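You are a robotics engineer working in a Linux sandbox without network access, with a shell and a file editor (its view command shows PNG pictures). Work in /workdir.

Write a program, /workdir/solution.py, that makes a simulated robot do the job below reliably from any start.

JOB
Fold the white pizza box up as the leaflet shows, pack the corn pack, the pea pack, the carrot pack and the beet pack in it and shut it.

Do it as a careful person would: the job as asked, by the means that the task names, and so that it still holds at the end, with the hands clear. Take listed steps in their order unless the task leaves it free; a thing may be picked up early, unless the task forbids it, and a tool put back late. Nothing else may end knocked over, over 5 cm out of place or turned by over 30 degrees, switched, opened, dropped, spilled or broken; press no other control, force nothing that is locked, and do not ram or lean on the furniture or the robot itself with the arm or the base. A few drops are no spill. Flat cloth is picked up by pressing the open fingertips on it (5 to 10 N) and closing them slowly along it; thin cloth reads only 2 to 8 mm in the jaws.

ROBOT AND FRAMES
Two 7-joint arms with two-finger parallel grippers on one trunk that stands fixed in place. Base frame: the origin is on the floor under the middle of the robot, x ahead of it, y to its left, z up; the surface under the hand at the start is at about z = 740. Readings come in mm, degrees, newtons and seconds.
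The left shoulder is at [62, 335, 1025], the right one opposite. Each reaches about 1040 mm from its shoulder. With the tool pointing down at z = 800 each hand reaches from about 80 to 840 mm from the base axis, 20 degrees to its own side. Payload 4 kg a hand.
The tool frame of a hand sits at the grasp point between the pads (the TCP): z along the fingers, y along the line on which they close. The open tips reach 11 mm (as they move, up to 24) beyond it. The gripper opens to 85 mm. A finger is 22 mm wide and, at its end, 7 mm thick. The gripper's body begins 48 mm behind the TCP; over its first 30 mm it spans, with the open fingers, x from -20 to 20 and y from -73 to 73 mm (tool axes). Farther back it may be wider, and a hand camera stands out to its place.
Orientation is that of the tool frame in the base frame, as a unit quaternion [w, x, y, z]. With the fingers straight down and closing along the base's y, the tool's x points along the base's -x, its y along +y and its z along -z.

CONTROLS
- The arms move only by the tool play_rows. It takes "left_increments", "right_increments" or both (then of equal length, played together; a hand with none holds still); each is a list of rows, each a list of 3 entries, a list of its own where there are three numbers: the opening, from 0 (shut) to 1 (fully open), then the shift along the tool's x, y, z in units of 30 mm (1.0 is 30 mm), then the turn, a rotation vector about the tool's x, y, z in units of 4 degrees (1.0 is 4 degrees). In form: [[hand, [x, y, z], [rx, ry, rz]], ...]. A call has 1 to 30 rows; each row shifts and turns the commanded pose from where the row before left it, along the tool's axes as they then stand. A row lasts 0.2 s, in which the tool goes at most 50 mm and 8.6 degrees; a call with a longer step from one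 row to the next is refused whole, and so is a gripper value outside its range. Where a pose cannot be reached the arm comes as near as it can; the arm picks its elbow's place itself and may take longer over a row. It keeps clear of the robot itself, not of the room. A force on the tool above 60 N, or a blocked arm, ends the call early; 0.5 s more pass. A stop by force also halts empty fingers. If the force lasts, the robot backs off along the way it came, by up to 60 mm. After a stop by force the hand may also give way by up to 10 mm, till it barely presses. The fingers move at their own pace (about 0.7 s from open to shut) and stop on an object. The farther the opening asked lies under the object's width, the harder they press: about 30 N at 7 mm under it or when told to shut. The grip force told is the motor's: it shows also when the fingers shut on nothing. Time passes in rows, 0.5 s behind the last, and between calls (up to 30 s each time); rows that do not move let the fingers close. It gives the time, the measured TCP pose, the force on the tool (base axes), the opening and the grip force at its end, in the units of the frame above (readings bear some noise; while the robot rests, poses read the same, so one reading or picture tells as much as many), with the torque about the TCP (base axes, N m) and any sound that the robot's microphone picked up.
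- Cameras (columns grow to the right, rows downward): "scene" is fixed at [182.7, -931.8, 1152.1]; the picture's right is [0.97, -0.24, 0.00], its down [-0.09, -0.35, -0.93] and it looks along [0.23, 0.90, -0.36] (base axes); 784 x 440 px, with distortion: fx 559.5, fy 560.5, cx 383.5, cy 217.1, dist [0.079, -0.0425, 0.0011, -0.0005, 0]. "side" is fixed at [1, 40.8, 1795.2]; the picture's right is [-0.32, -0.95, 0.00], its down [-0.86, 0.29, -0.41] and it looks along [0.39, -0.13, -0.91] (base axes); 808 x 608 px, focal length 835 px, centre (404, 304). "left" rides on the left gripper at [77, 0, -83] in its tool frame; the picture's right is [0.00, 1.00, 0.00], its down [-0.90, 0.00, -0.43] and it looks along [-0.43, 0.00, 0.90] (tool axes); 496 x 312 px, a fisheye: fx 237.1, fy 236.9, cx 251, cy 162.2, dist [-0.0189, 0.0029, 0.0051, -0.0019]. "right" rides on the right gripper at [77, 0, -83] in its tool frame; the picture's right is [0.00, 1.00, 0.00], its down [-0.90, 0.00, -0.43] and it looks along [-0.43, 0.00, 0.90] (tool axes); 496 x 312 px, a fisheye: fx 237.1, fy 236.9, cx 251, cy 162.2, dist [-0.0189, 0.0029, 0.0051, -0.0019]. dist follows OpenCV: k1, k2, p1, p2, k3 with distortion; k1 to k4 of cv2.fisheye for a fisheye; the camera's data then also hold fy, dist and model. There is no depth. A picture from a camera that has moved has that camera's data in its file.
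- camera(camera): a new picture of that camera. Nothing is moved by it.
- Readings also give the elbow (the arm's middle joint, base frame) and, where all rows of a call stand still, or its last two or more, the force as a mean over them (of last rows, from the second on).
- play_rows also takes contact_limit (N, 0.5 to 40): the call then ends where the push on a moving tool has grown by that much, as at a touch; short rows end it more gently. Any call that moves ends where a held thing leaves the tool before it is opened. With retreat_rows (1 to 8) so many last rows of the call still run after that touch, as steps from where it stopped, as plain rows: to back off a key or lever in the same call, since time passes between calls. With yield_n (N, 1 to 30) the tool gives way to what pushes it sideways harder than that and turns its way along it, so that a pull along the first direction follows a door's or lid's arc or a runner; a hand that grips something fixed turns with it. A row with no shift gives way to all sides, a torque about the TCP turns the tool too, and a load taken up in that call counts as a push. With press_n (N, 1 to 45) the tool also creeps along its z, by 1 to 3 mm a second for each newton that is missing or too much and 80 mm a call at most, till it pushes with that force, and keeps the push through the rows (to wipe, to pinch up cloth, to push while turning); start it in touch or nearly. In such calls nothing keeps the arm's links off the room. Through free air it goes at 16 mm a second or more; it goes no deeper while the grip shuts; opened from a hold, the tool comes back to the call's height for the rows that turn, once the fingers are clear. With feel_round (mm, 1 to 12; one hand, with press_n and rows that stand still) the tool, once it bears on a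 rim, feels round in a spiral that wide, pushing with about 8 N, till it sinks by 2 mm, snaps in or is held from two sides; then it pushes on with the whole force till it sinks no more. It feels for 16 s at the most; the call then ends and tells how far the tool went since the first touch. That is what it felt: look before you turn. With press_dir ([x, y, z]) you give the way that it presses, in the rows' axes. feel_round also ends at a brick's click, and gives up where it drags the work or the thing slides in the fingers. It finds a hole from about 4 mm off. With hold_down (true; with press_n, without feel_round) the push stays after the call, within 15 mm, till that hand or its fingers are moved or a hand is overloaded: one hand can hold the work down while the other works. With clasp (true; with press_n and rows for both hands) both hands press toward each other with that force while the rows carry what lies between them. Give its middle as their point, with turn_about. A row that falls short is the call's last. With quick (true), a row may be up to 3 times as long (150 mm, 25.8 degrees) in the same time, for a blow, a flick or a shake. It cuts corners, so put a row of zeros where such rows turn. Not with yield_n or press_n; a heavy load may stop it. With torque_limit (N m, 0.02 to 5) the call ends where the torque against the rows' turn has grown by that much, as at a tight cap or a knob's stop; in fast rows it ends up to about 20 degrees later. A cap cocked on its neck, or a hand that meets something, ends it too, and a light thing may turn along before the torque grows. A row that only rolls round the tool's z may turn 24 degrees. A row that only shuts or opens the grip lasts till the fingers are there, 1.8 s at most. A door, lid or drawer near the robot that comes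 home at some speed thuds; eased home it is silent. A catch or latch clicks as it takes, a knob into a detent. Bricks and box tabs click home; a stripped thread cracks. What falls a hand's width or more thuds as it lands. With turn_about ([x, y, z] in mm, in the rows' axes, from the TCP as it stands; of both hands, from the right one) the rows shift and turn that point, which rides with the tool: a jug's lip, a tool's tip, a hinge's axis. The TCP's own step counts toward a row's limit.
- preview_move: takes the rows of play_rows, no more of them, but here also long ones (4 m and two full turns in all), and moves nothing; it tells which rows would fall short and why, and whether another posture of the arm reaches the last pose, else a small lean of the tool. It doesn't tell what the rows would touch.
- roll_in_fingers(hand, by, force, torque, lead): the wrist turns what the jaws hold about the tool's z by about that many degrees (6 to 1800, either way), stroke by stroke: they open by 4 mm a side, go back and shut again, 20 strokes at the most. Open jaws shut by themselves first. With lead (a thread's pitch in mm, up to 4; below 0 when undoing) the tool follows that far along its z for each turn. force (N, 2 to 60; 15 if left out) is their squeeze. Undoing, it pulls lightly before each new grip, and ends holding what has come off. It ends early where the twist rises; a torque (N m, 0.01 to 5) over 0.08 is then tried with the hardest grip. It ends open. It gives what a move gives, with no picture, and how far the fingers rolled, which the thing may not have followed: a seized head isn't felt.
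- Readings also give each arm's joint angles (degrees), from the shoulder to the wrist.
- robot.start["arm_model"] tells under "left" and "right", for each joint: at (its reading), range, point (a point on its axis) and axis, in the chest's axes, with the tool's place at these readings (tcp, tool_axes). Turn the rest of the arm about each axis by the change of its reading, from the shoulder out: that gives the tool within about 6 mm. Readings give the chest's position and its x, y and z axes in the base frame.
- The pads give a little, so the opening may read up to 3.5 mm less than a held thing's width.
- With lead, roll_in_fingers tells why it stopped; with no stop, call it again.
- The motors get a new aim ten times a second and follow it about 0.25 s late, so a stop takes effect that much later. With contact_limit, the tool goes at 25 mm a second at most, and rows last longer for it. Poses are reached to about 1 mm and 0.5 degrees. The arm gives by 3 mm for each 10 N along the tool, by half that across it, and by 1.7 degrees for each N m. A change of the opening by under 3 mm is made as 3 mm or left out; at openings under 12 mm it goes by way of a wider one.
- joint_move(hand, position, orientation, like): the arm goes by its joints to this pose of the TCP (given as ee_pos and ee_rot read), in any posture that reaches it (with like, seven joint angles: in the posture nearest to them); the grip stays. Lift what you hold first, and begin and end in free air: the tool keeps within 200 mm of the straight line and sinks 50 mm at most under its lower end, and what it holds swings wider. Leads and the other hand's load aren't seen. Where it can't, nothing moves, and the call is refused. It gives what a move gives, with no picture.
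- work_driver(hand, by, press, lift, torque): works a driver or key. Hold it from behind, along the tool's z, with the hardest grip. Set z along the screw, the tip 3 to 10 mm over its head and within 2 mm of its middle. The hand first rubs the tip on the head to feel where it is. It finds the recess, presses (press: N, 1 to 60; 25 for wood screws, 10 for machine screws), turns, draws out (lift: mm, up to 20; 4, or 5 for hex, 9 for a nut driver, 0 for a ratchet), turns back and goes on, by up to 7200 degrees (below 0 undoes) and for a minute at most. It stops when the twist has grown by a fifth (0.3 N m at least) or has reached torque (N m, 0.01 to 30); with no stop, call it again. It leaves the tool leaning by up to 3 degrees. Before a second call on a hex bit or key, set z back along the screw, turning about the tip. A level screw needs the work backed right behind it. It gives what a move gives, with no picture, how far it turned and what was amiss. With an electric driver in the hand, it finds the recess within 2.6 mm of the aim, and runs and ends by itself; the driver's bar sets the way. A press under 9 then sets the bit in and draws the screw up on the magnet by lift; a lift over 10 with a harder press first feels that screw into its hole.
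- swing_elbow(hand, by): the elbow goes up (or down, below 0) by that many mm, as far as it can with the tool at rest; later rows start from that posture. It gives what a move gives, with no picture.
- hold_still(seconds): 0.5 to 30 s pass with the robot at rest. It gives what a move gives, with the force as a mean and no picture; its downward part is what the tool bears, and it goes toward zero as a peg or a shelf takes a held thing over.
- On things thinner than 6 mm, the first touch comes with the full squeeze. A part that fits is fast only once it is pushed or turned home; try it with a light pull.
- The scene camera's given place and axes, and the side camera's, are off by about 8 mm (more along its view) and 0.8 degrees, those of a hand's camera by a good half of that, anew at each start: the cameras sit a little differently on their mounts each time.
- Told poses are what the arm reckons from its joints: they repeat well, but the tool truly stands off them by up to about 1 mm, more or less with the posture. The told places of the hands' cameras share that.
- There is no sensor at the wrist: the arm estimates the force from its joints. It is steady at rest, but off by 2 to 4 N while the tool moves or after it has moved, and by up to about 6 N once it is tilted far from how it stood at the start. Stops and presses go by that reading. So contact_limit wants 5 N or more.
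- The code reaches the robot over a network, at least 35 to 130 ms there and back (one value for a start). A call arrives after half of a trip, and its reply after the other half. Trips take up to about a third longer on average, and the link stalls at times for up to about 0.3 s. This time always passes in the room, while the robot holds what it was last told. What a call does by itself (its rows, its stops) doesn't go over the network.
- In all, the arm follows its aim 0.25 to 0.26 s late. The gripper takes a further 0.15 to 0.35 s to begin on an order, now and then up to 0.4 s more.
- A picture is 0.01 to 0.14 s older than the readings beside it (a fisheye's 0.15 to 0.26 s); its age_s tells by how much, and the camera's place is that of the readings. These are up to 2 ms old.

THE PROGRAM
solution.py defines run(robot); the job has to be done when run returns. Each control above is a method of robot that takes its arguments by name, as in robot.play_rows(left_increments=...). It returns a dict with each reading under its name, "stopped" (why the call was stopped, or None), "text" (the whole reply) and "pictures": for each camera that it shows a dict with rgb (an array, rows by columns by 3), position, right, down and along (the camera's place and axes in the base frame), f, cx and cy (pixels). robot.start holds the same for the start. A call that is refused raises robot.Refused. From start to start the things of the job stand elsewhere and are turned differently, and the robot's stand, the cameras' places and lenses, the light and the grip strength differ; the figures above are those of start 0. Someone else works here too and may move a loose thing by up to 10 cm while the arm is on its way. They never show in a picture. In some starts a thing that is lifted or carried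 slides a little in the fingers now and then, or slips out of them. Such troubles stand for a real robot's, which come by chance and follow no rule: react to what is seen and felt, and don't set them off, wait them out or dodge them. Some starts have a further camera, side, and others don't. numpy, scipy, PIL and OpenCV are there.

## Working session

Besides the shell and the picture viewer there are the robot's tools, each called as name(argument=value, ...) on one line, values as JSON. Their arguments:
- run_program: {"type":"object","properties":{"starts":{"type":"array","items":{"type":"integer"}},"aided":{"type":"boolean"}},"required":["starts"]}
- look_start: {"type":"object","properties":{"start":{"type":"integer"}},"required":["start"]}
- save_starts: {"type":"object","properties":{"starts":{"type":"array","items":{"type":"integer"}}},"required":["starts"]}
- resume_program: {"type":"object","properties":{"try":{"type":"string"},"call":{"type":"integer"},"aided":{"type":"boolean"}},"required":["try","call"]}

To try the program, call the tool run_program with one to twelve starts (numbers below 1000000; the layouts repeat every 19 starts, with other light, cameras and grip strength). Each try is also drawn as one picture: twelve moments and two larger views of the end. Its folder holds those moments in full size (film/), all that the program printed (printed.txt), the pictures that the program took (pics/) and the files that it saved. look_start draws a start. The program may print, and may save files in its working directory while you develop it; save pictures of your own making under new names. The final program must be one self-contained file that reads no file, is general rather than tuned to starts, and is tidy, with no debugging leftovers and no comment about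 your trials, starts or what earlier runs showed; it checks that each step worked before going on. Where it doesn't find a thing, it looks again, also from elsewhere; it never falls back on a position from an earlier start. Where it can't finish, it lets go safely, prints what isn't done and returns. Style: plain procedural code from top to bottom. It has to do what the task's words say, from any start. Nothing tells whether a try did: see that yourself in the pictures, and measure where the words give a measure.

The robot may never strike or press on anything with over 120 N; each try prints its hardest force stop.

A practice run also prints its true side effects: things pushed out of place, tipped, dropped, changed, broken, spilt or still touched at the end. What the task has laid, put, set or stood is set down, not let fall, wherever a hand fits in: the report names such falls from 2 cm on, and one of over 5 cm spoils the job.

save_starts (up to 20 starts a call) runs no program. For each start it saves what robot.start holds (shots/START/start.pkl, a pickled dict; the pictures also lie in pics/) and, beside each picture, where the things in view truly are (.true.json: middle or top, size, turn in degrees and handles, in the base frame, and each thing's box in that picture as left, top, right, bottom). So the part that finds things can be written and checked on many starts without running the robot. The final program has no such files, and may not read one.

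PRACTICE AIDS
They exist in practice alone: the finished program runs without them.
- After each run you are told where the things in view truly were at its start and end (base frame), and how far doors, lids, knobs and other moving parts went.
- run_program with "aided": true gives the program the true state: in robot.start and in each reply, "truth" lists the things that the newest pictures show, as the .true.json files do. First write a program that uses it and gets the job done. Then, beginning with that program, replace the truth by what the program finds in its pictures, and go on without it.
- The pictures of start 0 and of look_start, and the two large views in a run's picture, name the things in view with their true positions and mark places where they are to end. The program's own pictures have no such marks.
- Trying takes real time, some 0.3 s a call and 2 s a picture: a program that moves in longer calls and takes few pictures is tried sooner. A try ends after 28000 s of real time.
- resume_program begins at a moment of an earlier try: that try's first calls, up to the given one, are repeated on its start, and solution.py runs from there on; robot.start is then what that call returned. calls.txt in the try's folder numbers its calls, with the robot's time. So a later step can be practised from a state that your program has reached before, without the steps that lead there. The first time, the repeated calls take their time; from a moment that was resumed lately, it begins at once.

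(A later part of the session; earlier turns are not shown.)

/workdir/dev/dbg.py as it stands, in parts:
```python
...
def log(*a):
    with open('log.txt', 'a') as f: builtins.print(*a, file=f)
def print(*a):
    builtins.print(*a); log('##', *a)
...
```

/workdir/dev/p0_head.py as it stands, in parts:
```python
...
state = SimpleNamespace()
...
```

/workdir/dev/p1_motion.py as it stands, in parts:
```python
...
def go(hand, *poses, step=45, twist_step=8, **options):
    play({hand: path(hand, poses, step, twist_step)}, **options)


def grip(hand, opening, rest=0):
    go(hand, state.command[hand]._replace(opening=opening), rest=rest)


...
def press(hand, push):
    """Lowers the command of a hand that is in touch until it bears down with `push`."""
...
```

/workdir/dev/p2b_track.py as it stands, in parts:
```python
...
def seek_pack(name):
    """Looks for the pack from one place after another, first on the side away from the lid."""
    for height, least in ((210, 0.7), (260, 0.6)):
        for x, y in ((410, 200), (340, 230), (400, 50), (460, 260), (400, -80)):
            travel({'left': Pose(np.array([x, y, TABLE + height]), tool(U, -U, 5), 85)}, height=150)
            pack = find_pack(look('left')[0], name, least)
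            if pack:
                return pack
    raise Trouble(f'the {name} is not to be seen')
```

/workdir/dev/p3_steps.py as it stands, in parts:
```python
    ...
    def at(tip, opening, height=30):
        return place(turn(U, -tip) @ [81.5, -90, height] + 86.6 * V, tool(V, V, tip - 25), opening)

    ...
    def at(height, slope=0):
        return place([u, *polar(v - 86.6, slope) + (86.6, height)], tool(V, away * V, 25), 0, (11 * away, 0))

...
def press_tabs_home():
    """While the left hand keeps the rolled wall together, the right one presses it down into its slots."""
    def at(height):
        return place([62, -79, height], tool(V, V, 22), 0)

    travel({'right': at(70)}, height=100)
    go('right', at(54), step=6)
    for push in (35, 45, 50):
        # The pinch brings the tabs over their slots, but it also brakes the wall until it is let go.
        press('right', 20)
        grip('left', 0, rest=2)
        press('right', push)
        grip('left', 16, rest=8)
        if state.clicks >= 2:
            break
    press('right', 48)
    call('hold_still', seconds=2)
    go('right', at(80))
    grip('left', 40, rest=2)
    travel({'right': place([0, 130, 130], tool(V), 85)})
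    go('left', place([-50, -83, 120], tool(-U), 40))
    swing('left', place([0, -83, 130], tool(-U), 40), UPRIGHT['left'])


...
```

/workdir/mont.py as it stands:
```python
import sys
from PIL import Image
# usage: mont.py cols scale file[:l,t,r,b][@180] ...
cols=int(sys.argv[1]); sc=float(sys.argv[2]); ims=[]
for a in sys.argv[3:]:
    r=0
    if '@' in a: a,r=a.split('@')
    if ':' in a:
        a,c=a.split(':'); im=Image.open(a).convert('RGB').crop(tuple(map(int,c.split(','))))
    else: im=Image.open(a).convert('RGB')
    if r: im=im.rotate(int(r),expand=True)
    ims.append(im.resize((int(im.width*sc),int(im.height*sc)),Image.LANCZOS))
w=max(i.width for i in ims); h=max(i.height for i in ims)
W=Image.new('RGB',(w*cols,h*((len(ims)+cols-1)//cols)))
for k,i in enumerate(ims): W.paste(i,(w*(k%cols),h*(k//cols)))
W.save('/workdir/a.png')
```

resume_program(try="049_start128", call=251, aided=true)

```text
start 128: the program ran to its end; ended at 422 s after 32 calls; force stops 0; side effects: none; picture: runs/053_start128/film.png
truly, at the start (base frame, mm): white pizza box middle [483.0, -72.0, 741.0], turned 180.0 degrees; corn pack middle [463.0, 331.0, 753.0], turned -167.0 degrees; white pizza box inside top [483.0, -74.0, 743.0], turned 180.0 degrees; pea pack middle [386.0, 318.0, 753.0], turned -172.0 degrees; carrot pack middle [478.0, 237.0, 753.0], turned -174.0 degrees; beet pack middle [401.0, 224.0, 753.0], turned -168.0 degrees; white pizza box right side middle [376.0, -72.0, 741.0], turned to -0.0 degrees (shut 90.0, open 0.0); white pizza box back wall middle [483.0, -184.0, 741.0], turned to -0.0 degrees (shut 90.0, open 0.0); pack tray middle [432.0, 278.0, 745.0], turned -170.0 degrees; white pizza box front wall middle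 [483.0, 40.0, 741.0], turned to -0.0 degrees (shut 90.0, open 0.0); white pizza box right back ear middle [376.0, -183.0, 741.0], turned to 0.0 degrees (shut 90.0, open 0.0); white pizza box left side middle [589.0, -72.0, 741.0], turned to -0.0 degrees (shut 90.0, open 0.0); white pizza box right front ear middle [376.0, 40.0, 741.0], turned to -0.0 degrees (shut 90.0, open 0.0); white pizza box wall top middle [483.0, 68.0, 741.0], turned to -0.0 degrees (shut 90.0, open 0.0); white pizza box left back ear middle [589.0, -183.0, 741.0], turned to 0.0 degrees (shut 90.0, open 0.0); white pizza box inner wall middle [483.0, 96.0, 741.0], turned to 0.0 degrees (shut 90.0, open 0.0)
truly, at the end (base frame, mm): white pizza box middle [442.0, -119.0, 742.0], turned 179.0 degrees; corn pack middle [463.0, 331.0, 753.0], turned -167.0 degrees; white pizza box inside top [442.0, -121.0, 743.0], turned 179.0 degrees; pea pack middle [386.0, 318.0, 753.0], turned -172.0 degrees; carrot pack middle [478.0, 237.0, 753.0], turned -174.0 degrees; beet pack middle [401.0, 224.0, 753.0], turned -168.0 degrees; white pizza box wall top middle [443.0, -36.0, 791.0], turned to 95.0 degrees (shut 90.0, open 0.0); white pizza box front wall middle [444.0, -33.0, 767.0], turned to 89.5 degrees (shut 90.0, open 0.0); white pizza box inner wall middle [443.0, -39.0, 766.0], turned to 85.4 degrees (shut 90.0, open 0.0); white pizza box left back ear middle [494.0, -204.0, 767.0], turned to 88.8 degrees (shut 90.0, open 0.0); white pizza box right back ear middle [387.0, -203.0, 767.0], turned to 88.0 degrees (shut 90.0, open 0.0); white pizza box right front ear middle [391.0, -35.0, 767.0], turned to 89.6 degrees (shut 90.0, open 0.0); white pizza box left front ear middle [496.0, -37.0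, 767.0], turned to 89.6 degrees (shut 90.0, open 0.0); white pizza box back wall middle [440.0, -231.0, 742.0], turned to 0.0 degrees (shut 90.0, open 0.0); white pizza box lid middle [438.0, -338.0, 741.0], turned to 0.0 degrees (shut 90.0, open 0.0); white pizza box right side middle [360.0, -118.0, 767.0], turned to 89.8 degrees (shut 90.0, open 0.0)
truly, parts that move: white pizza box right side turns from 90 (shut) to 0 (open) degrees: -0 at the start, -0 to 89.8 on the way, 89.8 at the end; white pizza box back wall turns from 90 (shut) to 0 (open) degrees: -0 at the start, -1.2 to -0 on the way, 0 at the end; white pizza box front wall turns from 90 (shut) to 0 (open) degrees: -0 at the start, -0 to 92 on the way, 89.5 at the end; white pizza box right back ear turns from 90 (shut) to 0 (open) degrees: 0 at the start, 0 to 88.1 on the way, 88 at the end; white pizza box left side turns from 90 (shut) to 0 (open) degrees: -0 at the start, -0 to 89.8 on the way, 89.8 at the end; white pizza box right front ear turns from 90 (shut) to 0 (open) degrees: -0 at the start, -0 to 107.3 on the way, 89.6 at the end; white pizza box wall top turns from 90 (shut) to 0 (open) degrees: -0 at the start, -0 to 95.3 on the way, 95 at the end; white pizza box left back ear turns from 90 (shut) to 0 (open) degrees: 0 at the start, 0 to 88.9 on the way, 88.8 at the end
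clicks 2
```

```bash
cd /workdir && ./lg 128 | cut -c1-140 | tail -n +5 | head -18;  ./rs 049_start125 237 "roll_inner_wall(); press_tabs_home(); print('clicks', state.clicks)"
```

```text
256 376s roll_inner_wall:11 L tip -51,-69,45 F -0,-7,18 w39.7 FS=84 NS=84 FFE=104 NFE=106 WT=46 IW=51 
257 377s roll_inner_wall:11 L tip -51,-72,45 F 4,-9,26 w30.4 NS=85 FFE=101 NFE=102 FRW=91 WT=32 IW=76 
258 379s roll_inner_wall:11 L tip -51,-80,36 F -2,1,6 w18.8 FS=86 NS=86 FFE=90 NFE=90 FRW=89 WT=50 IW=100 
259 381s roll_inner_wall:11 L tip -51,-82,36 F -3,1,4 w14.5 FS=87 NS=87 IW=112 
260 384s roll_inner_wall:12 FRW=90 WT=49 IW=119 
261 386s roll_inner_wall:13 L tip -51,-82,27 F -3,-3,9 w11.6 FS=88 NS=88 WT=52 IW=121 
262 388s press_tabs_home:5 R tip 62,-79,70 F -1,1,1 w0.0 WT=53 
263 389s press_tabs_home:6 R tip 62,-79,56 F 0,3,6 w0.0 IW=120 
264 390s press_tabs_home:9 R tip 62,-80,56 F 2,4,16 w0.0 WT=55 
265 391s press_tabs_home:9 R tip 62,-80,55 F 2,5,18 w0.0 WT=57 IW=119 
266 393s press_tabs_home:10 L tip -51,-84,23 F -1,-4,5 w9.3 WT=60 IW=120 BW=-1 
267 394s press_tabs_home:11 R tip 62,-80,55 F 5,7,32 w0.0 IW=119 
268 396s press_tabs_home:12 L tip -49,-82,22 F -1,-0,2 w16.5 FRW=89 WT=79 IW=89 box=442,-119/180/t1 
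269 397s press_tabs_home:9 R tip 61,-81,53 F 2,3,21 w0.0 BW=0 box=442,-120/180/t0 
270 399s press_tabs_home:10 L tip -50,-83,22 F -1,-3,2 w12.5 WT=71 IW=102 
271 400s press_tabs_home:11 R tip 61,-80,54 F 7,6,43 w0.0 IW=104 
272 402s press_tabs_home:12 L tip -49,-82,22 F -2,-0,2 w15.9 WT=72 IW=102 BW=-1 
273 403s press_tabs_home:9 R tip 60,-81,54 F 3,2,22 w0.0 IW=103 BW=0 
1208 solution.py
```

resume_program(try="049_start125", call=237, aided=true)

```text
start 125: the program ran to its end; ended at 405 s after 25 calls; force stops 0; side effects: none; picture: runs/054_start125/film.png
truly, at the start (base frame, mm): white pizza box middle [415.0, -205.0, 741.0], turned 161.0 degrees; corn pack middle [314.0, 223.0, 753.0], turned -106.0 degrees; white pizza box inside top [414.0, -207.0, 743.0], turned 161.0 degrees; pea pack middle [289.0, 149.0, 753.0], turned -111.0 degrees; carrot pack middle [405.0, 193.0, 753.0], turned -113.0 degrees; beet pack middle [380.0, 119.0, 753.0], turned -107.0 degrees; pack tray middle [347.0, 171.0, 745.0], turned -109.0 degrees; white pizza box front wall middle [451.0, -99.0, 741.0], turned to -0.0 degrees (shut 90.0, open 0.0); white pizza box wall top middle [460.0, -72.0, 741.0], turned to -0.0 degrees (shut 90.0, open 0.0); white pizza box inner wall middle [469.0, -46.0, 741.0], turned to 0.0 degrees (shut 90.0, open 0.0); box folding leaflet middle [686.0, -164.0, 873.0], turned -96.0 degrees; white pizza box left front ear middle [552.0, -133.0, 741.0], turned to -0.0 degrees (shut 90.0, open 0.0); white pizza box right front ear middle [350.0, -64.0, 741.0], turned to -0.0 degrees (shut 90.0, open 0.0); white pizza box left side middle [516.0, -239.0, 741.0], turned to -0.0 degrees (shut 90.0, open 0.0); white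 pizza box right side middle [314.0, -171.0, 741.0], turned to -0.0 degrees (shut 90.0, open 0.0); white pizza box back wall middle [379.0, -311.0, 741.0], turned to -0.0 degrees (shut 90.0, open 0.0)
truly, at the end (base frame, mm): white pizza box middle [421.0, -155.0, 742.0], turned 179.0 degrees; corn pack middle [313.0, 224.0, 753.0], turned -105.0 degrees; white pizza box inside top [421.0, -157.0, 743.0], turned 179.0 degrees; pea pack middle [289.0, 150.0, 753.0], turned -110.0 degrees; carrot pack middle [404.0, 195.0, 753.0], turned -112.0 degrees; beet pack middle [380.0, 120.0, 753.0], turned -106.0 degrees; white pizza box wall top middle [423.0, -72.0, 791.0], turned to 95.0 degrees (shut 90.0, open 0.0); white pizza box front wall middle [423.0, -68.0, 767.0], turned to 89.5 degrees (shut 90.0, open 0.0); white pizza box inner wall middle [422.0, -75.0, 766.0], turned to 85.4 degrees (shut 90.0, open 0.0); white pizza box left back ear middle [473.0, -241.0, 767.0], turned to 87.9 degrees (shut 90.0, open 0.0); white pizza box right back ear middle [365.0, -238.0, 767.0], turned to 88.8 degrees (shut 90.0, open 0.0); white pizza box right front ear middle [370.0, -71.0, 767.0], turned to 89.6 degrees (shut 90.0, open 0.0); white pizza box left front ear middle [475.0, -73.0, 767.0], turned to 89.6 degrees (shut 90.0, open 0.0); white pizza box back wall middle [418.0, -267.0, 742.0], turned to -0.0 degrees (shut 90.0, open 0.0); white pizza box lid middle [416.0, -373.0, 741.0], turned to 0.0 degrees (shut 90.0, open 0.0); white pizza box right side middle [339.0, -153.0, 767.0], turned to 89.8 degrees (shut 90.0, open 0.0)
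truly, parts that move: white pizza box front wall turns from 90 (shut) to 0 (open) degrees: -0 at the start, -0 to 91.1 on the way, 89.5 at the end; white pizza box wall top turns from 90 (shut) to 0 (open) degrees: -0 at the start, -0 to 95.3 on the way, 95 at the end; white pizza box inner wall turns from 90 (shut) to 0 (open) degrees: 0 at the start, 0 to 119.7 on the way, 85.4 at the end; white pizza box left front ear turns from 90 (shut) to 0 (open) degrees: -0 at the start, -0 to 99.3 on the way, 89.6 at the end; white pizza box right front ear turns from 90 (shut) to 0 (open) degrees: -0 at the start, -0 to 100.1 on the way, 89.6 at the end; white pizza box left side turns from 90 (shut) to 0 (open) degrees: -0 at the start, -0 to 89.8 on the way, 89.8 at the end; white pizza box right side turns from 90 (shut) to 0 (open) degrees: -0 at the start, -0 to 89.8 on the way, 89.8 at the end; white pizza box back wall turns from 90 (shut) to 0 (open) degrees: -0 at the start, -1.2 to -0 on the way, -0 at the end
clicks 2
```

```bash
cd /workdir && ./lg 125 | cut -c1-140 | tail -n +5 | head -20
```

```text
242 371s roll_inner_wall:11 L tip -51,-69,37 F -1,-3,7 w38.4 FS=86 NS=86 FFE=97 NFE=97 WT=56 IW=55 
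243 372s roll_inner_wall:11 L tip -51,-73,33 F -0,-3,6 w29.9 FFE=94 NFE=94 WT=61 IW=71 
244 374s roll_inner_wall:11 L tip -51,-81,32 F -2,1,2 w16.3 FS=87 NS=87 FFE=90 NFE=90 FRW=89 WT=59 IW=102 
245 375s roll_inner_wall:11 L tip -50,-82,34 F -1,2,1 w13.1 WT=56 IW=111 box=421,-156/180/t0 
246 379s roll_inner_wall:12 FS=88 NS=88 FRW=90 IW=115 
247 380s roll_inner_wall:13 L tip -51,-83,26 F 2,-2,3 w11.3 IW=120 
248 383s press_tabs_home:5 R tip 62,-80,70 F -0,1,-0 w0.0 box=421,-156/179/t0 
249 384s press_tabs_home:6 R tip 62,-79,55 F -0,1,3 w0.0 IW=119 
250 385s press_tabs_home:9 R tip 62,-79,54 F 0,2,13 w0.0 WT=60 IW=117 
251 386s press_tabs_home:9 R tip 62,-79,53 F 0,4,18 w0.0 WT=70 IW=109 
252 386s press_tabs_home:9 R tip 62,-79,53 F 0,5,20 w0.0  
253 388s press_tabs_home:10 L tip -51,-84,22 F 1,-2,2 w9.2 WT=73 IW=107 
254 389s press_tabs_home:11 R tip 62,-79,53 F 3,5,32 w0.0 WT=74 IW=106 
255 392s press_tabs_home:12 L tip -50,-82,22 F 0,-1,0 w15.6 FS=89 NS=89 WT=91 IW=90 heard: click, click 
256 392s press_tabs_home:15 R tip 61,-80,50 F 2,7,47 w0.0 FS=90 NS=90 WT=95 IW=85 BW=-1 box=421,-155/179/t1 
257 395s press_tabs_home:16 box=421,-154/179/t1 
258 396s press_tabs_home:17 R tip 62,-80,80 F 0,1,-0 w0.0 BW=0 box=421,-155/179/t0 
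259 398s press_tabs_home:18 L tip -51,-82,24 F -1,-1,-1 w40.5  
260 400s press_tabs_home:19 R tip -0,130,129 F -0,0,-0 w85.1  
261 402s press_tabs_home:20 L tip -49,-82,120 F 1,-2,-0 w40.5  
```

```bash
cd /workdir && cat > tb <<'E'
#!/usr/bin/env python3
import sys,glob,re
for pre in sys.argv[1:]:
  for f in sorted(glob.glob(f'/workdir/runs/{pre}*/log.txt')):
    wt=iw=0; out=[]; prev=None
    for l in open(f):
        if m:=re.search(r' WT=(-?\d+)',l): wt=m[1]
        if m:=re.search(r' IW=(-?\d+)',l): iw=m[1]
        if m:=re.search(r'press_tabs_home:(\d+)',l):
            w=re.search(r'L tip \S+,(\d+) F \S+ w(\S+)',l)
            s='%s:%s/%s%s%s'%(m[1],wt,iw,'w'+w[2] if w else '','*'*l.count('click'))
            if prev==m[1]: out[-1]=s+'*'*out[-1].count('*')
            else: out.append(s)
            prev=m[1]
            if 'click' in l and ''.join(out).count('*')>=2 or len(out)>14: break
    if out: print(f.split('/')[-2][:3],f.split('start')[1][:3],*out[1:])
E
chmod +x tb; ./tb 039 04 05
```

```text
039 1/l 6:57/118 9:70/108 10:73/107w9.2 11:74/107 12:91/89w16.4**
039 7/l 6:55/119 9:61/116 10:67/113w9.2 11:67/113 12:84/95w16.4**
041 10/ 6:54/120 9:68/109 10:70/110w9.3 11:70/110 12:91/90w16.5**
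041 4/l 6:54/120 9:64/112 10:66/114w9.4 11:67/113 12:88/92w16.6**
041 6/l 6:57/120 9:69/109 10:70/110w9.1 11:71/110 12:91/90w16.1**
041 8/l 6:52/121 9:56/120 10:59/120w9.2 11:60/119 12:79/90w16.8 9:79/90 10:72/101w13.2 11:72/102 12:73/100w16.0 9:73/100 10:73/107w9.6 11:80/100**
042 12/ 6:52/122 9:68/110 10:73/107w9.6 11:73/107 12:90/91w16.0**
042 13/ 6:54/120 9:70/107w11.2 10:73/107w9.1 11:74/106 12:91/90w16.4**
042 15/ 6:56/119 9:74/105 10:78/102w9.6 11:79/101 12:92/88w15.5**
042 16/ 6:57/120 9:66/113 10:69/111w9.2 11:69/111 12:87/92w16.3**
043 112 6:56/119 9:70/105 10:73/108w9.1 11:74/106 12:92/88w16.3**
043 113 6:56/120 9:60/118 10:63/117w9.3 11:63/116 12:70/108w16.0 9:70/108 10:73/107w9.3 11:74/106 12:95/85w16.3**
043 114 6:54/120 9:69/109 10:70/110w9.2 11:70/110 12:92/88w16.3**
043 115 6:57/120 9:62/116 10:66/114w9.2 11:66/114 12:90/90w15.8**
043 116 6:54/120 9:81/98**
043 117 6:56/120 9:80/100**
049 118 6:59/120 9:61/119 10:62/117w9.2 11:82/98**
049 119 6:58/118 9:62/115 10:64/116w9.3 11:64/115 12:70/108w16.1 9:70/108 10:70/110w9.6 11:72/109 12:95/85w16.4**
049 120 6:58/119 9:80/101 10:80/100w9.6**
049 121 6:58/120 9:62/117 10:68/112w9.2 11:69/112 12:88/92w16.1**
049 123 6:58/119 9:70/109 10:73/107w9.6 11:73/107 12:91/89w16.5**
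049 125 6:80/87 9:80/87 10:80/87w15.2 11:80/87 12:82/85w16.1 9:82/84 10:82/84w15.2 11:82/84 12:84/81w16.3 9:84/81 10:84/82w15.6 11:84/82 12:86/78w16.3 15:86/78
049 128 6:58/117 9:70/107 10:73/107w9.6 11:73/107 12:91/89w16.5**
050 125 6:76/94 9:76/94 10:76/94w14.0 11:76/94 12:78/92w16.1 9:78/91 10:77/92w14.0 11:77/92 12:78/91w16.1 9:78/90 10:77/92w14.0 11:77/92 12:78/91w16.3 16:78/90
051 125 6:62/112 9:70/106 10:70/110w9.2 11:73/108 12:94/86w15.6**
052 128 6:49/119 9:50/119 10:57/122w8.7 11:59/120 12:88/75w15.9 9:88/75 10:84/81w13.6 11:84/81 12:85/80w15.7 9:86/79 10:83/82w13.6 11:83/82 12:85/80w16.5 16:87/77
053 128 6:53/120 9:57/119 10:60/120w9.3 11:60/119 12:79/89w16.5 9:79/89 10:71/102w12.5 11:71/104 12:72/102w15.9 9:72/103 10:70/110w9.3 11:71/109 12:95/85w15.9**
054 125 6:56/119 9:70/109 10:73/107w9.2 11:74/106 12:91/90w15.6**
```

```bash
cd /workdir && python3 - <<'E'
p='dev/p3_steps.py'; s=open(p).read()
s=s.replace("""    go('right', at(54), step=6)
    for push in (35, 45, 50):
""","""    go('right', at(54), step=6)
    press('right', 35)
    for push in (35, 45, 45, 50):
""")
open(p,'w').write(s)
E
./rs 049_start128 251 "roll_inner_wall(); press_tabs_home(); print('clicks', state.clicks)"
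```

```text
1209 solution.py
```

resume_program(try="049_start128", call=251, aided=true)

```text
start 128: the program ran to its end; ended at 413 s after 28 calls; force stops 0; side effects: none; picture: runs/055_start128/film.png
truly, at the start (base frame, mm): white pizza box middle [483.0, -72.0, 741.0], turned 180.0 degrees; corn pack middle [463.0, 331.0, 753.0], turned -167.0 degrees; white pizza box inside top [483.0, -74.0, 743.0], turned 180.0 degrees; pea pack middle [386.0, 318.0, 753.0], turned -172.0 degrees; carrot pack middle [478.0, 237.0, 753.0], turned -174.0 degrees; beet pack middle [401.0, 224.0, 753.0], turned -168.0 degrees; white pizza box right side middle [376.0, -72.0, 741.0], turned to -0.0 degrees (shut 90.0, open 0.0); white pizza box back wall middle [483.0, -184.0, 741.0], turned to -0.0 degrees (shut 90.0, open 0.0); pack tray middle [432.0, 278.0, 745.0], turned -170.0 degrees; white pizza box front wall middle [483.0, 40.0, 741.0], turned to -0.0 degrees (shut 90.0, open 0.0); white pizza box right back ear middle [376.0, -183.0, 741.0], turned to 0.0 degrees (shut 90.0, open 0.0); white pizza box left side middle [589.0, -72.0, 741.0], turned to -0.0 degrees (shut 90.0, open 0.0); white pizza box right front ear middle [376.0, 40.0, 741.0], turned to -0.0 degrees (shut 90.0, open 0.0); white pizza box wall top middle [483.0, 68.0, 741.0], turned to -0.0 degrees (shut 90.0, open 0.0); white pizza box left back ear middle [589.0, -183.0, 741.0], turned to 0.0 degrees (shut 90.0, open 0.0); white pizza box inner wall middle [483.0, 96.0, 741.0], turned to 0.0 degrees (shut 90.0, open 0.0)
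truly, at the end (base frame, mm): white pizza box middle [441.0, -120.0, 742.0], turned 179.0 degrees; corn pack middle [463.0, 331.0, 753.0], turned -167.0 degrees; white pizza box inside top [441.0, -121.0, 743.0], turned 179.0 degrees; pea pack middle [386.0, 318.0, 753.0], turned -172.0 degrees; carrot pack middle [478.0, 237.0, 753.0], turned -174.0 degrees; beet pack middle [401.0, 224.0, 753.0], turned -168.0 degrees; white pizza box wall top middle [442.0, -36.0, 791.0], turned to 95.0 degrees (shut 90.0, open 0.0); white pizza box front wall middle [442.0, -33.0, 767.0], turned to 89.5 degrees (shut 90.0, open 0.0); white pizza box inner wall middle [442.0, -39.0, 766.0], turned to 85.4 degrees (shut 90.0, open 0.0); white pizza box right back ear middle [387.0, -203.0, 767.0], turned to 88.0 degrees (shut 90.0, open 0.0); white pizza box left back ear middle [494.0, -204.0, 767.0], turned to 88.8 degrees (shut 90.0, open 0.0); white pizza box right front ear middle [390.0, -36.0, 767.0], turned to 89.6 degrees (shut 90.0, open 0.0); white pizza box left front ear middle [494.0, -37.0, 767.0], turned to 89.6 degrees (shut 90.0, open 0.0); white pizza box back wall middle [440.0, -231.0, 742.0], turned to -0.0 degrees (shut 90.0, open 0.0); white pizza box lid middle [439.0, -338.0, 741.0], turned to 0.0 degrees (shut 90.0, open 0.0); white pizza box right side middle [360.0, -119.0, 767.0], turned to 89.8 degrees (shut 90.0, open 0.0)
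truly, parts that move: white pizza box right side turns from 90 (shut) to 0 (open) degrees: -0 at the start, -0 to 89.8 on the way, 89.8 at the end; white pizza box back wall turns from 90 (shut) to 0 (open) degrees: -0 at the start, -1.4 to -0 on the way, -0 at the end; white pizza box front wall turns from 90 (shut) to 0 (open) degrees: -0 at the start, -0 to 91.9 on the way, 89.5 at the end; white pizza box right back ear turns from 90 (shut) to 0 (open) degrees: 0 at the start, 0 to 88.1 on the way, 88 at the end; white pizza box left side turns from 90 (shut) to 0 (open) degrees: -0 at the start, -0 to 89.8 on the way, 89.8 at the end; white pizza box right front ear turns from 90 (shut) to 0 (open) degrees: -0 at the start, -0 to 107.3 on the way, 89.6 at the end; white pizza box wall top turns from 90 (shut) to 0 (open) degrees: -0 at the start, -0 to 95.3 on the way, 95 at the end; white pizza box left back ear turns from 90 (shut) to 0 (open) degrees: 0 at the start, 0 to 88.9 on the way, 88.8 at the end
clicks 2
```

```bash
cd /workdir && ./tb 055; grep "roll_inner_wall:5" runs/041_start8/log.txt | cut -c1-40; ls runs/041_start8; ./rs 049_start119 225 "roll_inner_wall(); press_tabs_home(); print('clicks', state.clicks)"
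```

```text
055 128 6:54/120 7:88/92**
290 382s roll_inner_wall:5 L tip -49,-19
calls.txt
film
film.png
log.txt
looks.pkl
pics
printed.txt
solution.py
states.pkl
1209 solution.py
```

resume_program(try="049_start119", call=225, aided=true)

```text
start 119: the program ran to its end; ended at 396 s after 29 calls; force stops 0; side effects: none; picture: runs/056_start119/film.png
truly, at the start (base frame, mm): white pizza box middle [419.0, -124.0, 741.0], turned -167.0 degrees; corn pack middle [320.0, 223.0, 753.0], turned -2.0 degrees; white pizza box inside top [419.0, -126.0, 743.0], turned -167.0 degrees; pea pack middle [397.0, 216.0, 753.0], turned -7.0 degrees; carrot pack middle [328.0, 318.0, 753.0], turned -9.0 degrees; beet pack middle [406.0, 312.0, 753.0], turned -3.0 degrees; white pizza box left front ear middle [498.0, 9.0, 741.0], turned to -0.0 degrees (shut 90.0, open 0.0); white pizza box front wall middle [394.0, -15.0, 741.0], turned to -0.0 degrees (shut 90.0, open 0.0); white pizza box left side middle [523.0, -100.0, 741.0], turned to -0.0 degrees (shut 90.0, open 0.0); white pizza box wall top middle [388.0, 13.0, 741.0], turned to -0.0 degrees (shut 90.0, open 0.0); white pizza box inner wall middle [382.0, 40.0, 741.0], turned to 0.0 degrees (shut 90.0, open 0.0); white pizza box right front ear middle [290.0, -38.0, 741.0], turned to -0.0 degrees (shut 90.0, open 0.0); white pizza box right side middle [315.0, -148.0, 741.0], turned to -0.0 degrees (shut 90.0, open 0.0); box folding leaflet middle [725.0, -84.0, 873.0], turned -90.0 degrees; white pizza box left back ear middle [547.0, -209.0, 741.0], turned to 0.0 degrees (shut 90.0, open 0.0); white pizza box back wall middle [444.0, -233.0, 741.0], turned to -0.0 degrees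 (shut 90.0, open 0.0)
truly, at the end (base frame, mm): white pizza box middle [424.0, -124.0, 742.0], turned -179.0 degrees; corn pack middle [320.0, 223.0, 753.0], turned -2.0 degrees; white pizza box inside top [424.0, -126.0, 743.0], turned -179.0 degrees; pea pack middle [397.0, 216.0, 753.0], turned -7.0 degrees; carrot pack middle [328.0, 318.0, 753.0], turned -9.0 degrees; beet pack middle [406.0, 312.0, 753.0], turned -3.0 degrees; white pizza box wall top middle [423.0, -40.0, 791.0], turned to 95.0 degrees (shut 90.0, open 0.0); white pizza box front wall middle [423.0, -37.0, 767.0], turned to 89.5 degrees (shut 90.0, open 0.0); white pizza box inner wall middle [423.0, -44.0, 766.0], turned to 85.4 degrees (shut 90.0, open 0.0); white pizza box left back ear middle [480.0, -207.0, 767.0], turned to 88.5 degrees (shut 90.0, open 0.0); white pizza box right back ear middle [373.0, -209.0, 767.0], turned to 88.4 degrees (shut 90.0, open 0.0); white pizza box right front ear middle [371.0, -41.0, 767.0], turned to 89.6 degrees (shut 90.0, open 0.0); white pizza box left front ear middle [475.0, -39.0, 767.0], turned to 89.6 degrees (shut 90.0, open 0.0); white pizza box back wall middle [427.0, -236.0, 742.0], turned to -0.0 degrees (shut 90.0, open 0.0); white pizza box lid middle [429.0, -342.0, 741.0], turned to 0.0 degrees (shut 90.0, open 0.0); white pizza box right side middle [343.0, -125.0, 767.0], turned to 89.8 degrees (shut 90.0, open 0.0)
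truly, parts that move: white pizza box left front ear turns from 90 (shut) to 0 (open) degrees: -0 at the start, -13.8 to 156.8 on the way, 89.6 at the end; white pizza box front wall turns from 90 (shut) to 0 (open) degrees: -0 at the start, -0 to 91.7 on the way, 89.5 at the end; white pizza box left side turns from 90 (shut) to 0 (open) degrees: -0 at the start, -0 to 141.2 on the way, 89.8 at the end; white pizza box wall top turns from 90 (shut) to 0 (open) degrees: -0 at the start, -0 to 95.2 on the way, 95 at the end; white pizza box inner wall turns from 90 (shut) to 0 (open) degrees: 0 at the start, 0 to 120.7 on the way, 85.4 at the end; white pizza box right front ear turns from 90 (shut) to 0 (open) degrees: -0 at the start, -13 to 156.5 on the way, 89.6 at the end; white pizza box right side turns from 90 (shut) to 0 (open) degrees: -0 at the start, -0 to 140.8 on the way, 89.8 at the end; white pizza box left back ear turns from 90 (shut) to 0 (open) degrees: 0 at the start, -13.8 to 157.5 on the way, 88.5 at the end
clicks 2
```

```bash
cd /workdir && ./tb 056
```

```text
056 119 6:54/120 7:70/108w10.8 10:70/108 11:73/107w9.6 12:74/107 13:91/90w16.4**
```

```bash
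cd /workdir && python3 - <<'E'
p='dev/p3_steps.py'; s=open(p).read()
s=s.replace("""    for push in (35, 45, 45, 50):
""","""    for push in (35, 45, 45, 50):
        if state.clicks >= 2:
            break
""").replace("""        grip('left', 16, rest=8)
        if state.clicks >= 2:
            break
""","""        grip('left', 16, rest=8)
""")
open(p,'w').write(s)
E
grep -E "^43[0-9] " runs/049_start123/log.txt | cut -c1-120; ./rs 049_start123 436 "put_pack_in('corn pack'); put_pack_in('pea pack')"
```

```text
431 690s seek_pack:4 L tip 15,-244,198 F 1,1,-1 w85.1 LID=0 
433 693s seek_pack:4 L tip 85,-272,199 F -2,-1,-1 w85.1  
435 697s seek_pack:4 L tip 24,-93,199 F 2,-0,-2 w85.1  
437 701s take_pack:3 L tip 153,-358,83 F -2,0,-0 w66.3 BW=40 
439 706s take_pack:9 L tip 147,-362,90 F 0,-0,-1 w66.3 ELBOW 474  STOP stopped in row 2 (left hand): the arm was blocked
1209 solution.py
```

resume_program(try="049_start123", call=436, aided=true)

```text
start 123: the program ran to its end; ended at 763 s after 42 calls; force stops 0; side effects: none; picture: runs/057_start123/film.png
truly, at the start (base frame, mm): white pizza box middle [350.0, -94.0, 741.0], turned -165.0 degrees; corn pack middle [276.0, 314.0, 753.0], turned -86.0 degrees; white pizza box inside top [351.0, -96.0, 743.0], turned -165.0 degrees; pea pack middle [277.0, 236.0, 753.0], turned -91.0 degrees; carrot pack middle [372.0, 315.0, 753.0], turned -93.0 degrees; beet pack middle [373.0, 237.0, 753.0], turned -87.0 degrees; white pizza box front wall middle [321.0, 14.0, 741.0], turned to -0.0 degrees (shut 90.0, open 0.0); white pizza box left front ear middle [424.0, 42.0, 741.0], turned to -0.0 degrees (shut 90.0, open 0.0); white pizza box wall top middle [314.0, 41.0, 741.0], turned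 to -0.0 degrees (shut 90.0, open 0.0); white pizza box left side middle [453.0, -66.0, 741.0], turned to -0.0 degrees (shut 90.0, open 0.0); white pizza box inner wall middle [306.0, 68.0, 741.0], turned to 0.0 degrees (shut 90.0, open 0.0); white pizza box right front ear middle [218.0, -13.0, 741.0], turned to -0.0 degrees (shut 90.0, open 0.0); white pizza box right side middle [247.0, -122.0, 741.0], turned to -0.0 degrees (shut 90.0, open 0.0); white pizza box back wall middle [380.0, -202.0, 741.0], turned to -0.0 degrees (shut 90.0, open 0.0); white pizza box left back ear middle [482.0, -174.0, 741.0], turned to 0.0 degrees (shut 90.0, open 0.0); box folding leaflet middle [660.0, -98.0, 873.0], turned -79.0 degrees
truly, at the end (base frame, mm): white pizza box middle [424.0, -42.0, 741.0], turned 180.0 degrees; corn pack middle [393.0, -74.0, 752.0], turned -90.0 degrees; white pizza box inside top [424.0, -44.0, 743.0], turned 180.0 degrees; pea pack middle [460.0, -75.0, 752.0], turned -90.0 degrees; carrot pack middle [372.0, 315.0, 753.0], turned -93.0 degrees; beet pack middle [373.0, 237.0, 753.0], turned -87.0 degrees; white pizza box left back ear middle [477.0, -127.0, 767.0], turned to 88.0 degrees (shut 90.0, open 0.0); white pizza box left side middle [506.0, -43.0, 767.0], turned to 89.8 degrees (shut 90.0, open 0.0); white pizza box lid flap middle [423.0, -291.0, 899.0], turned to 54.7 degrees (shut 90.0, open 0.0); white pizza box right back ear middle [370.0, -126.0, 767.0], turned to 88.0 degrees (shut 90.0, open 0.0); white pizza box back wall middle [424.0, -148.0, 758.0], turned to 40.2 degrees (shut 90.0, open 0.0); white pizza box wall top middle [425.0, 41.0, 792.0], turned to 89.8 degrees (shut 90.0, open 0.0); white pizza box right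 side middle [343.0, -42.0, 767.0], turned to 89.8 degrees (shut 90.0, open 0.0); white pizza box inner wall middle [425.0, 37.0, 767.0], turned to 89.4 degrees (shut 90.0, open 0.0); white pizza box front wall middle [425.0, 44.0, 767.0], turned to 89.4 degrees (shut 90.0, open 0.0); white pizza box left front ear middle [477.0, 41.0, 767.0], turned to 89.6 degrees (shut 90.0, open 0.0)
truly, parts that move: white pizza box front wall turns from 90 (shut) to 0 (open) degrees: -0 at the start, -0 to 91.6 on the way, 89.4 at the end; white pizza box left front ear turns from 90 (shut) to 0 (open) degrees: -0 at the start, -16.9 to 157.6 on the way, 89.6 at the end; white pizza box wall top turns from 90 (shut) to 0 (open) degrees: -0 at the start, -0 to 95.3 on the way, 89.8 at the end; white pizza box left side turns from 90 (shut) to 0 (open) degrees: -0 at the start, -0 to 142.2 on the way, 89.8 at the end; white pizza box inner wall turns from 90 (shut) to 0 (open) degrees: 0 at the start, 0 to 119.4 on the way, 89.4 at the end; white pizza box right front ear turns from 90 (shut) to 0 (open) degrees: -0 at the start, -14.9 to 156.8 on the way, 89.6 at the end; white pizza box right side turns from 90 (shut) to 0 (open) degrees: -0 at the start, -0 to 141.7 on the way, 89.8 at the end; white pizza box back wall turns from 90 (shut) to 0 (open) degrees: -0 at the start, -1.8 to 90.4 on the way, 40.2 at the end
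```

```bash
cd /workdir && ./lg 123 | cut -c1-170
```

```text
437 699s seek_pack:4 L tip 14,-244,200 F 1,-1,-3 w85.1 NS=90 FFE=90 NFE=90 FRW=89 WT=90 IW=89 FW=98 NW=96 FLAP=55 box=424,-42/180/t0 corn=276,314,753/-86/0 pea =277,236,7
  PACK 0 corn pack None None 
439 702s seek_pack:4 L tip 85,-272,199 F -0,0,-1 w85.1  
  PACK 1 corn pack None None 
441 706s seek_pack:4 L tip 25,-92,199 F -1,-1,-0 w85.1  
  PACK 2 corn pack None None 
443 710s seek_pack:4 L tip -36,-303,199 F -0,-0,-1 w85.1  
  PACK 3 corn pack None None 
445 714s seek_pack:4 L tip 24,37,199 F -1,1,0 w85.1 FS=90 FBE=88 NBE=88 BW=40 
  PACK 4 corn pack None None 
447 718s seek_pack:4 L tip 15,-243,249 F -0,-0,-0 w85.1  
  PACK 5 corn pack 273.5,313.6/93 s0.73 err -2.5,-0.4/-1 
449 722s take_pack:3 L tip 153,-356,82 F -1,-0,0 w66.3  
  PACK 6 corn pack 273.6,312.9/93 s0.64 err -2.4,-1.1/-1 
451 724s take_pack:9 L tip 153,-355,38 F -0,-1,1 w66.3  
452 726s take_pack:10 L tip 153,-354,12 F -0,0,-0 w66.3  
453 727s take_pack:11 L tip 153,-354,8 F -0,1,-1 w47.2 corn=276,313,753/-87/0 
454 731s put_pack_in:10 L tip 33,31,74 F 1,-2,-2 w47.2 corn=393,-73,820/-90/7 
  LOOK 7 423.7,-43.8/179.6 moved 0.8  err -0.3,-1.8/-0.4   (0.2s) 
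458 734s put_pack_in:14 L tip 33,31,11 F -0,0,1 w47.2 corn=392,-74,756/-90/7 
459 736s put_pack_in:19 L tip 33,31,12 F -0,0,1 w53.1 corn=393,-74,752/-90/0 
460 737s put_pack_in:20 L tip 34,30,77 F -1,0,-3 w53.1  
461 739s lies_in_place:4 L tip 54,31,110 F -0,-1,-2 w85.1  
  PACK 8 corn pack 390.2,-75.3/271 s0.85 err -2.8,-1.3/2 
463 742s seek_pack:4 L tip 15,-244,198 F -1,-0,-2 w85.1  
  PACK 9 pea pack 275.5,234.6/89 s0.80 err -1.5,-1.4/0 
465 746s take_pack:3 L tip 149,-278,82 F -1,-2,-0 w66.0  
  PACK 10 pea pack 274.1,235.4/88 s0.77 err -2.9,-0.6/-1 
467 748s take_pack:9 L tip 152,-278,37 F -0,-0,0 w66.0  
468 750s take_pack:10 L tip 151,-278,11 F 0,-2,0 w66.0  
469 751s take_pack:11 L tip 152,-278,7 F -0,-2,0 w47.2 pea =276,235,753/-92/0 
470 754s put_pack_in:10 L tip -34,30,75 F -1,-1,-3 w47.2 pea =460,-74,820/-91/3 
  LOOK 11 422.7,-44.1/179.9 moved 2.0  err -1.3,-2.1/-0.1   (0.2s) 
474 758s put_pack_in:14 L tip -35,31,11 F 2,-2,-1 w47.2 pea =460,-75,757/-90/4 
475 760s put_pack_in:19 L tip -35,31,12 F 1,-2,-1 w53.1 pea =460,-75,752/-90/0 
476 761s put_pack_in:20 L tip -34,31,77 F 1,-0,-1 w53.1  
477 763s lies_in_place:4 L tip -14,31,110 F -1,-1,-1 w85.1  
  PACK 12 pea pack 457.3,-75.8/269 s0.84 err -2.7,-0.8/-0 
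```

```bash
cd /workdir && ls runs/057_start123/pics | head -20; python3 mont.py 2 1.5 $(ls runs/057_start123/pics/*.png | sed -n '1p;2p;6p;7p')
```

```text
485_left.json
485_left.png
487_left.json
487_left.png
489_left.json
489_left.png
491_left.json
491_left.png
493_left.json
493_left.png
496_left.json
496_left.png
498_left.json
498_left.png
500_left.json
500_left.png
505_left.json
505_left.png
506_right.json
506_right.png
```

View /workdir/a.png

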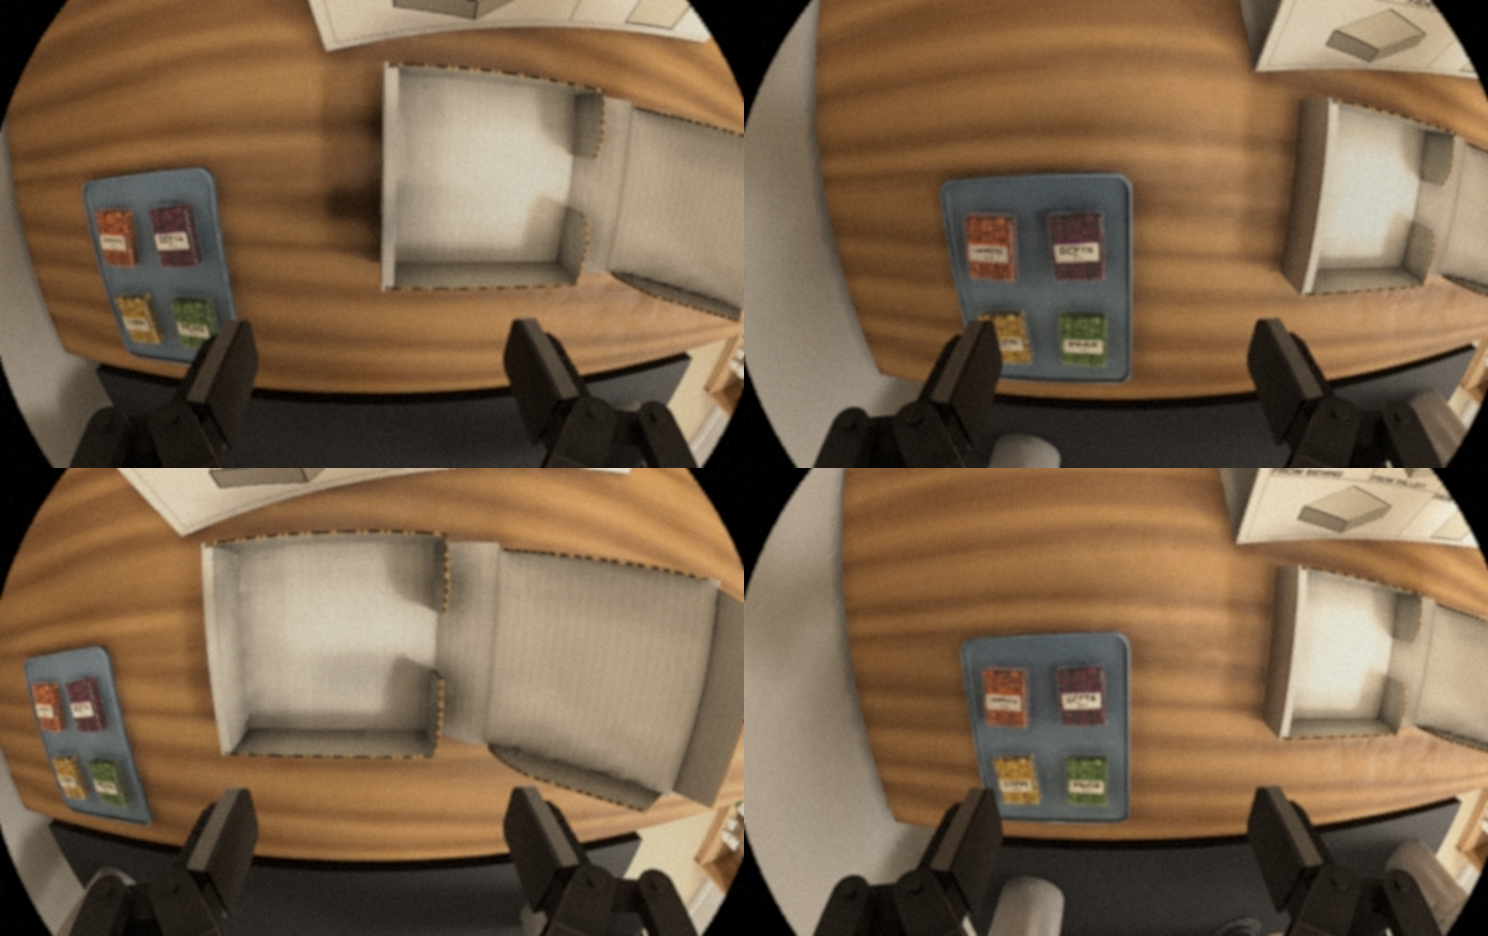

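```bash
cd /workdir && python3 - <<'E'
p='dev/p2b_track.py'; s=open(p).read()
s=s.replace("((210, 0.7), (260, 0.6)):","((210, 0.7), (260, 0.6), (180, 0.5)):")
open(p,'w').write(s)
E
./mk final; awk 'length>118 {print FILENAME": "FNR": "length": "$0}' dev/p*.py; python3 -m pyflakes solution.py 2>&1 | head; python3 -m pycodestyle --max-line-length=120 solution.py 2>&1 | head -5; python3 - <<'E'
import re
s=open('/workdir/solution.py').read()
print([ (m.start()) for m in re.finditer(r'\n\n\n\n',s)])
for n in re.findall(r'^def (\w+)|^([A-Z_]+) =',s,re.M):
    n=n[0] or n[1]
    if len(re.findall(r'\b'+n+r'\b',s))<2: print('unused',n)
E
```

```text
1123 solution.py
dev/p0_head.py: 64: 122:                            tangents=np.array(tangents), normals=normals, bounds=np.c_[sides, (rim @ sides.T).max(axis=0)])
dev/p0_head.py: 95: 126:     return ~np.any([np.all(beyond @ piece.bounds[:, :3].T < piece.bounds[:, 3], axis=1) for piece in panels.values()], axis=0)
dev/p1_motion.py: 90: 120:         steps += [Pose(start.position + share * shift, start.rotation @ Rotation.from_rotvec(share * twist).as_matrix(),
dev/p2_vision.py: 48: 123:                 position=np.array(raw['position'], float), axes=np.column_stack([raw['right'], raw['down'], raw['along']]))
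dev/p2_vision.py: 104: 129:     return np.vstack([PANELS[name].rim @ rotation.T + shift + np.sign((eye - shift) @ rotation[:, 2]) * rotation[:, 2] * CARD / 2
dev/p2_vision.py: 135: 119:     across *= (np.sign(np.sum(across * (outside - pixels), axis=1)) / (np.linalg.norm(across, axis=1) + 1e-9))[:, None]
dev/p2_vision.py: 165: 124:         return np.concatenate([np.sum((project(view, rim_points(frames, view['position'])[chosen]) - edge) * across, axis=1)
dev/p2b_track.py: 8: 120:     tinted = [project(picture, outline) for outline, (rotation, shift) in zip(outlines(box), panel_frames(box).values())
dev/p2b_track.py: 35: 122:             box = max((box | {name: angle} for angle in range(-4, 112, 4)), key=partial(support, pictures, span=spans[1]))
dev/p3_steps.py: 440: 123:     play({'left': [lead(np.interp(lean, [13, 18], [-82, -66]), np.interp(lean, [20, 31], [60, 88]), 25) for lean in leans],
python3.13: No module named pyflakes
python3.13: No module named pycodestyle
[]
unused to_box
unused run
```

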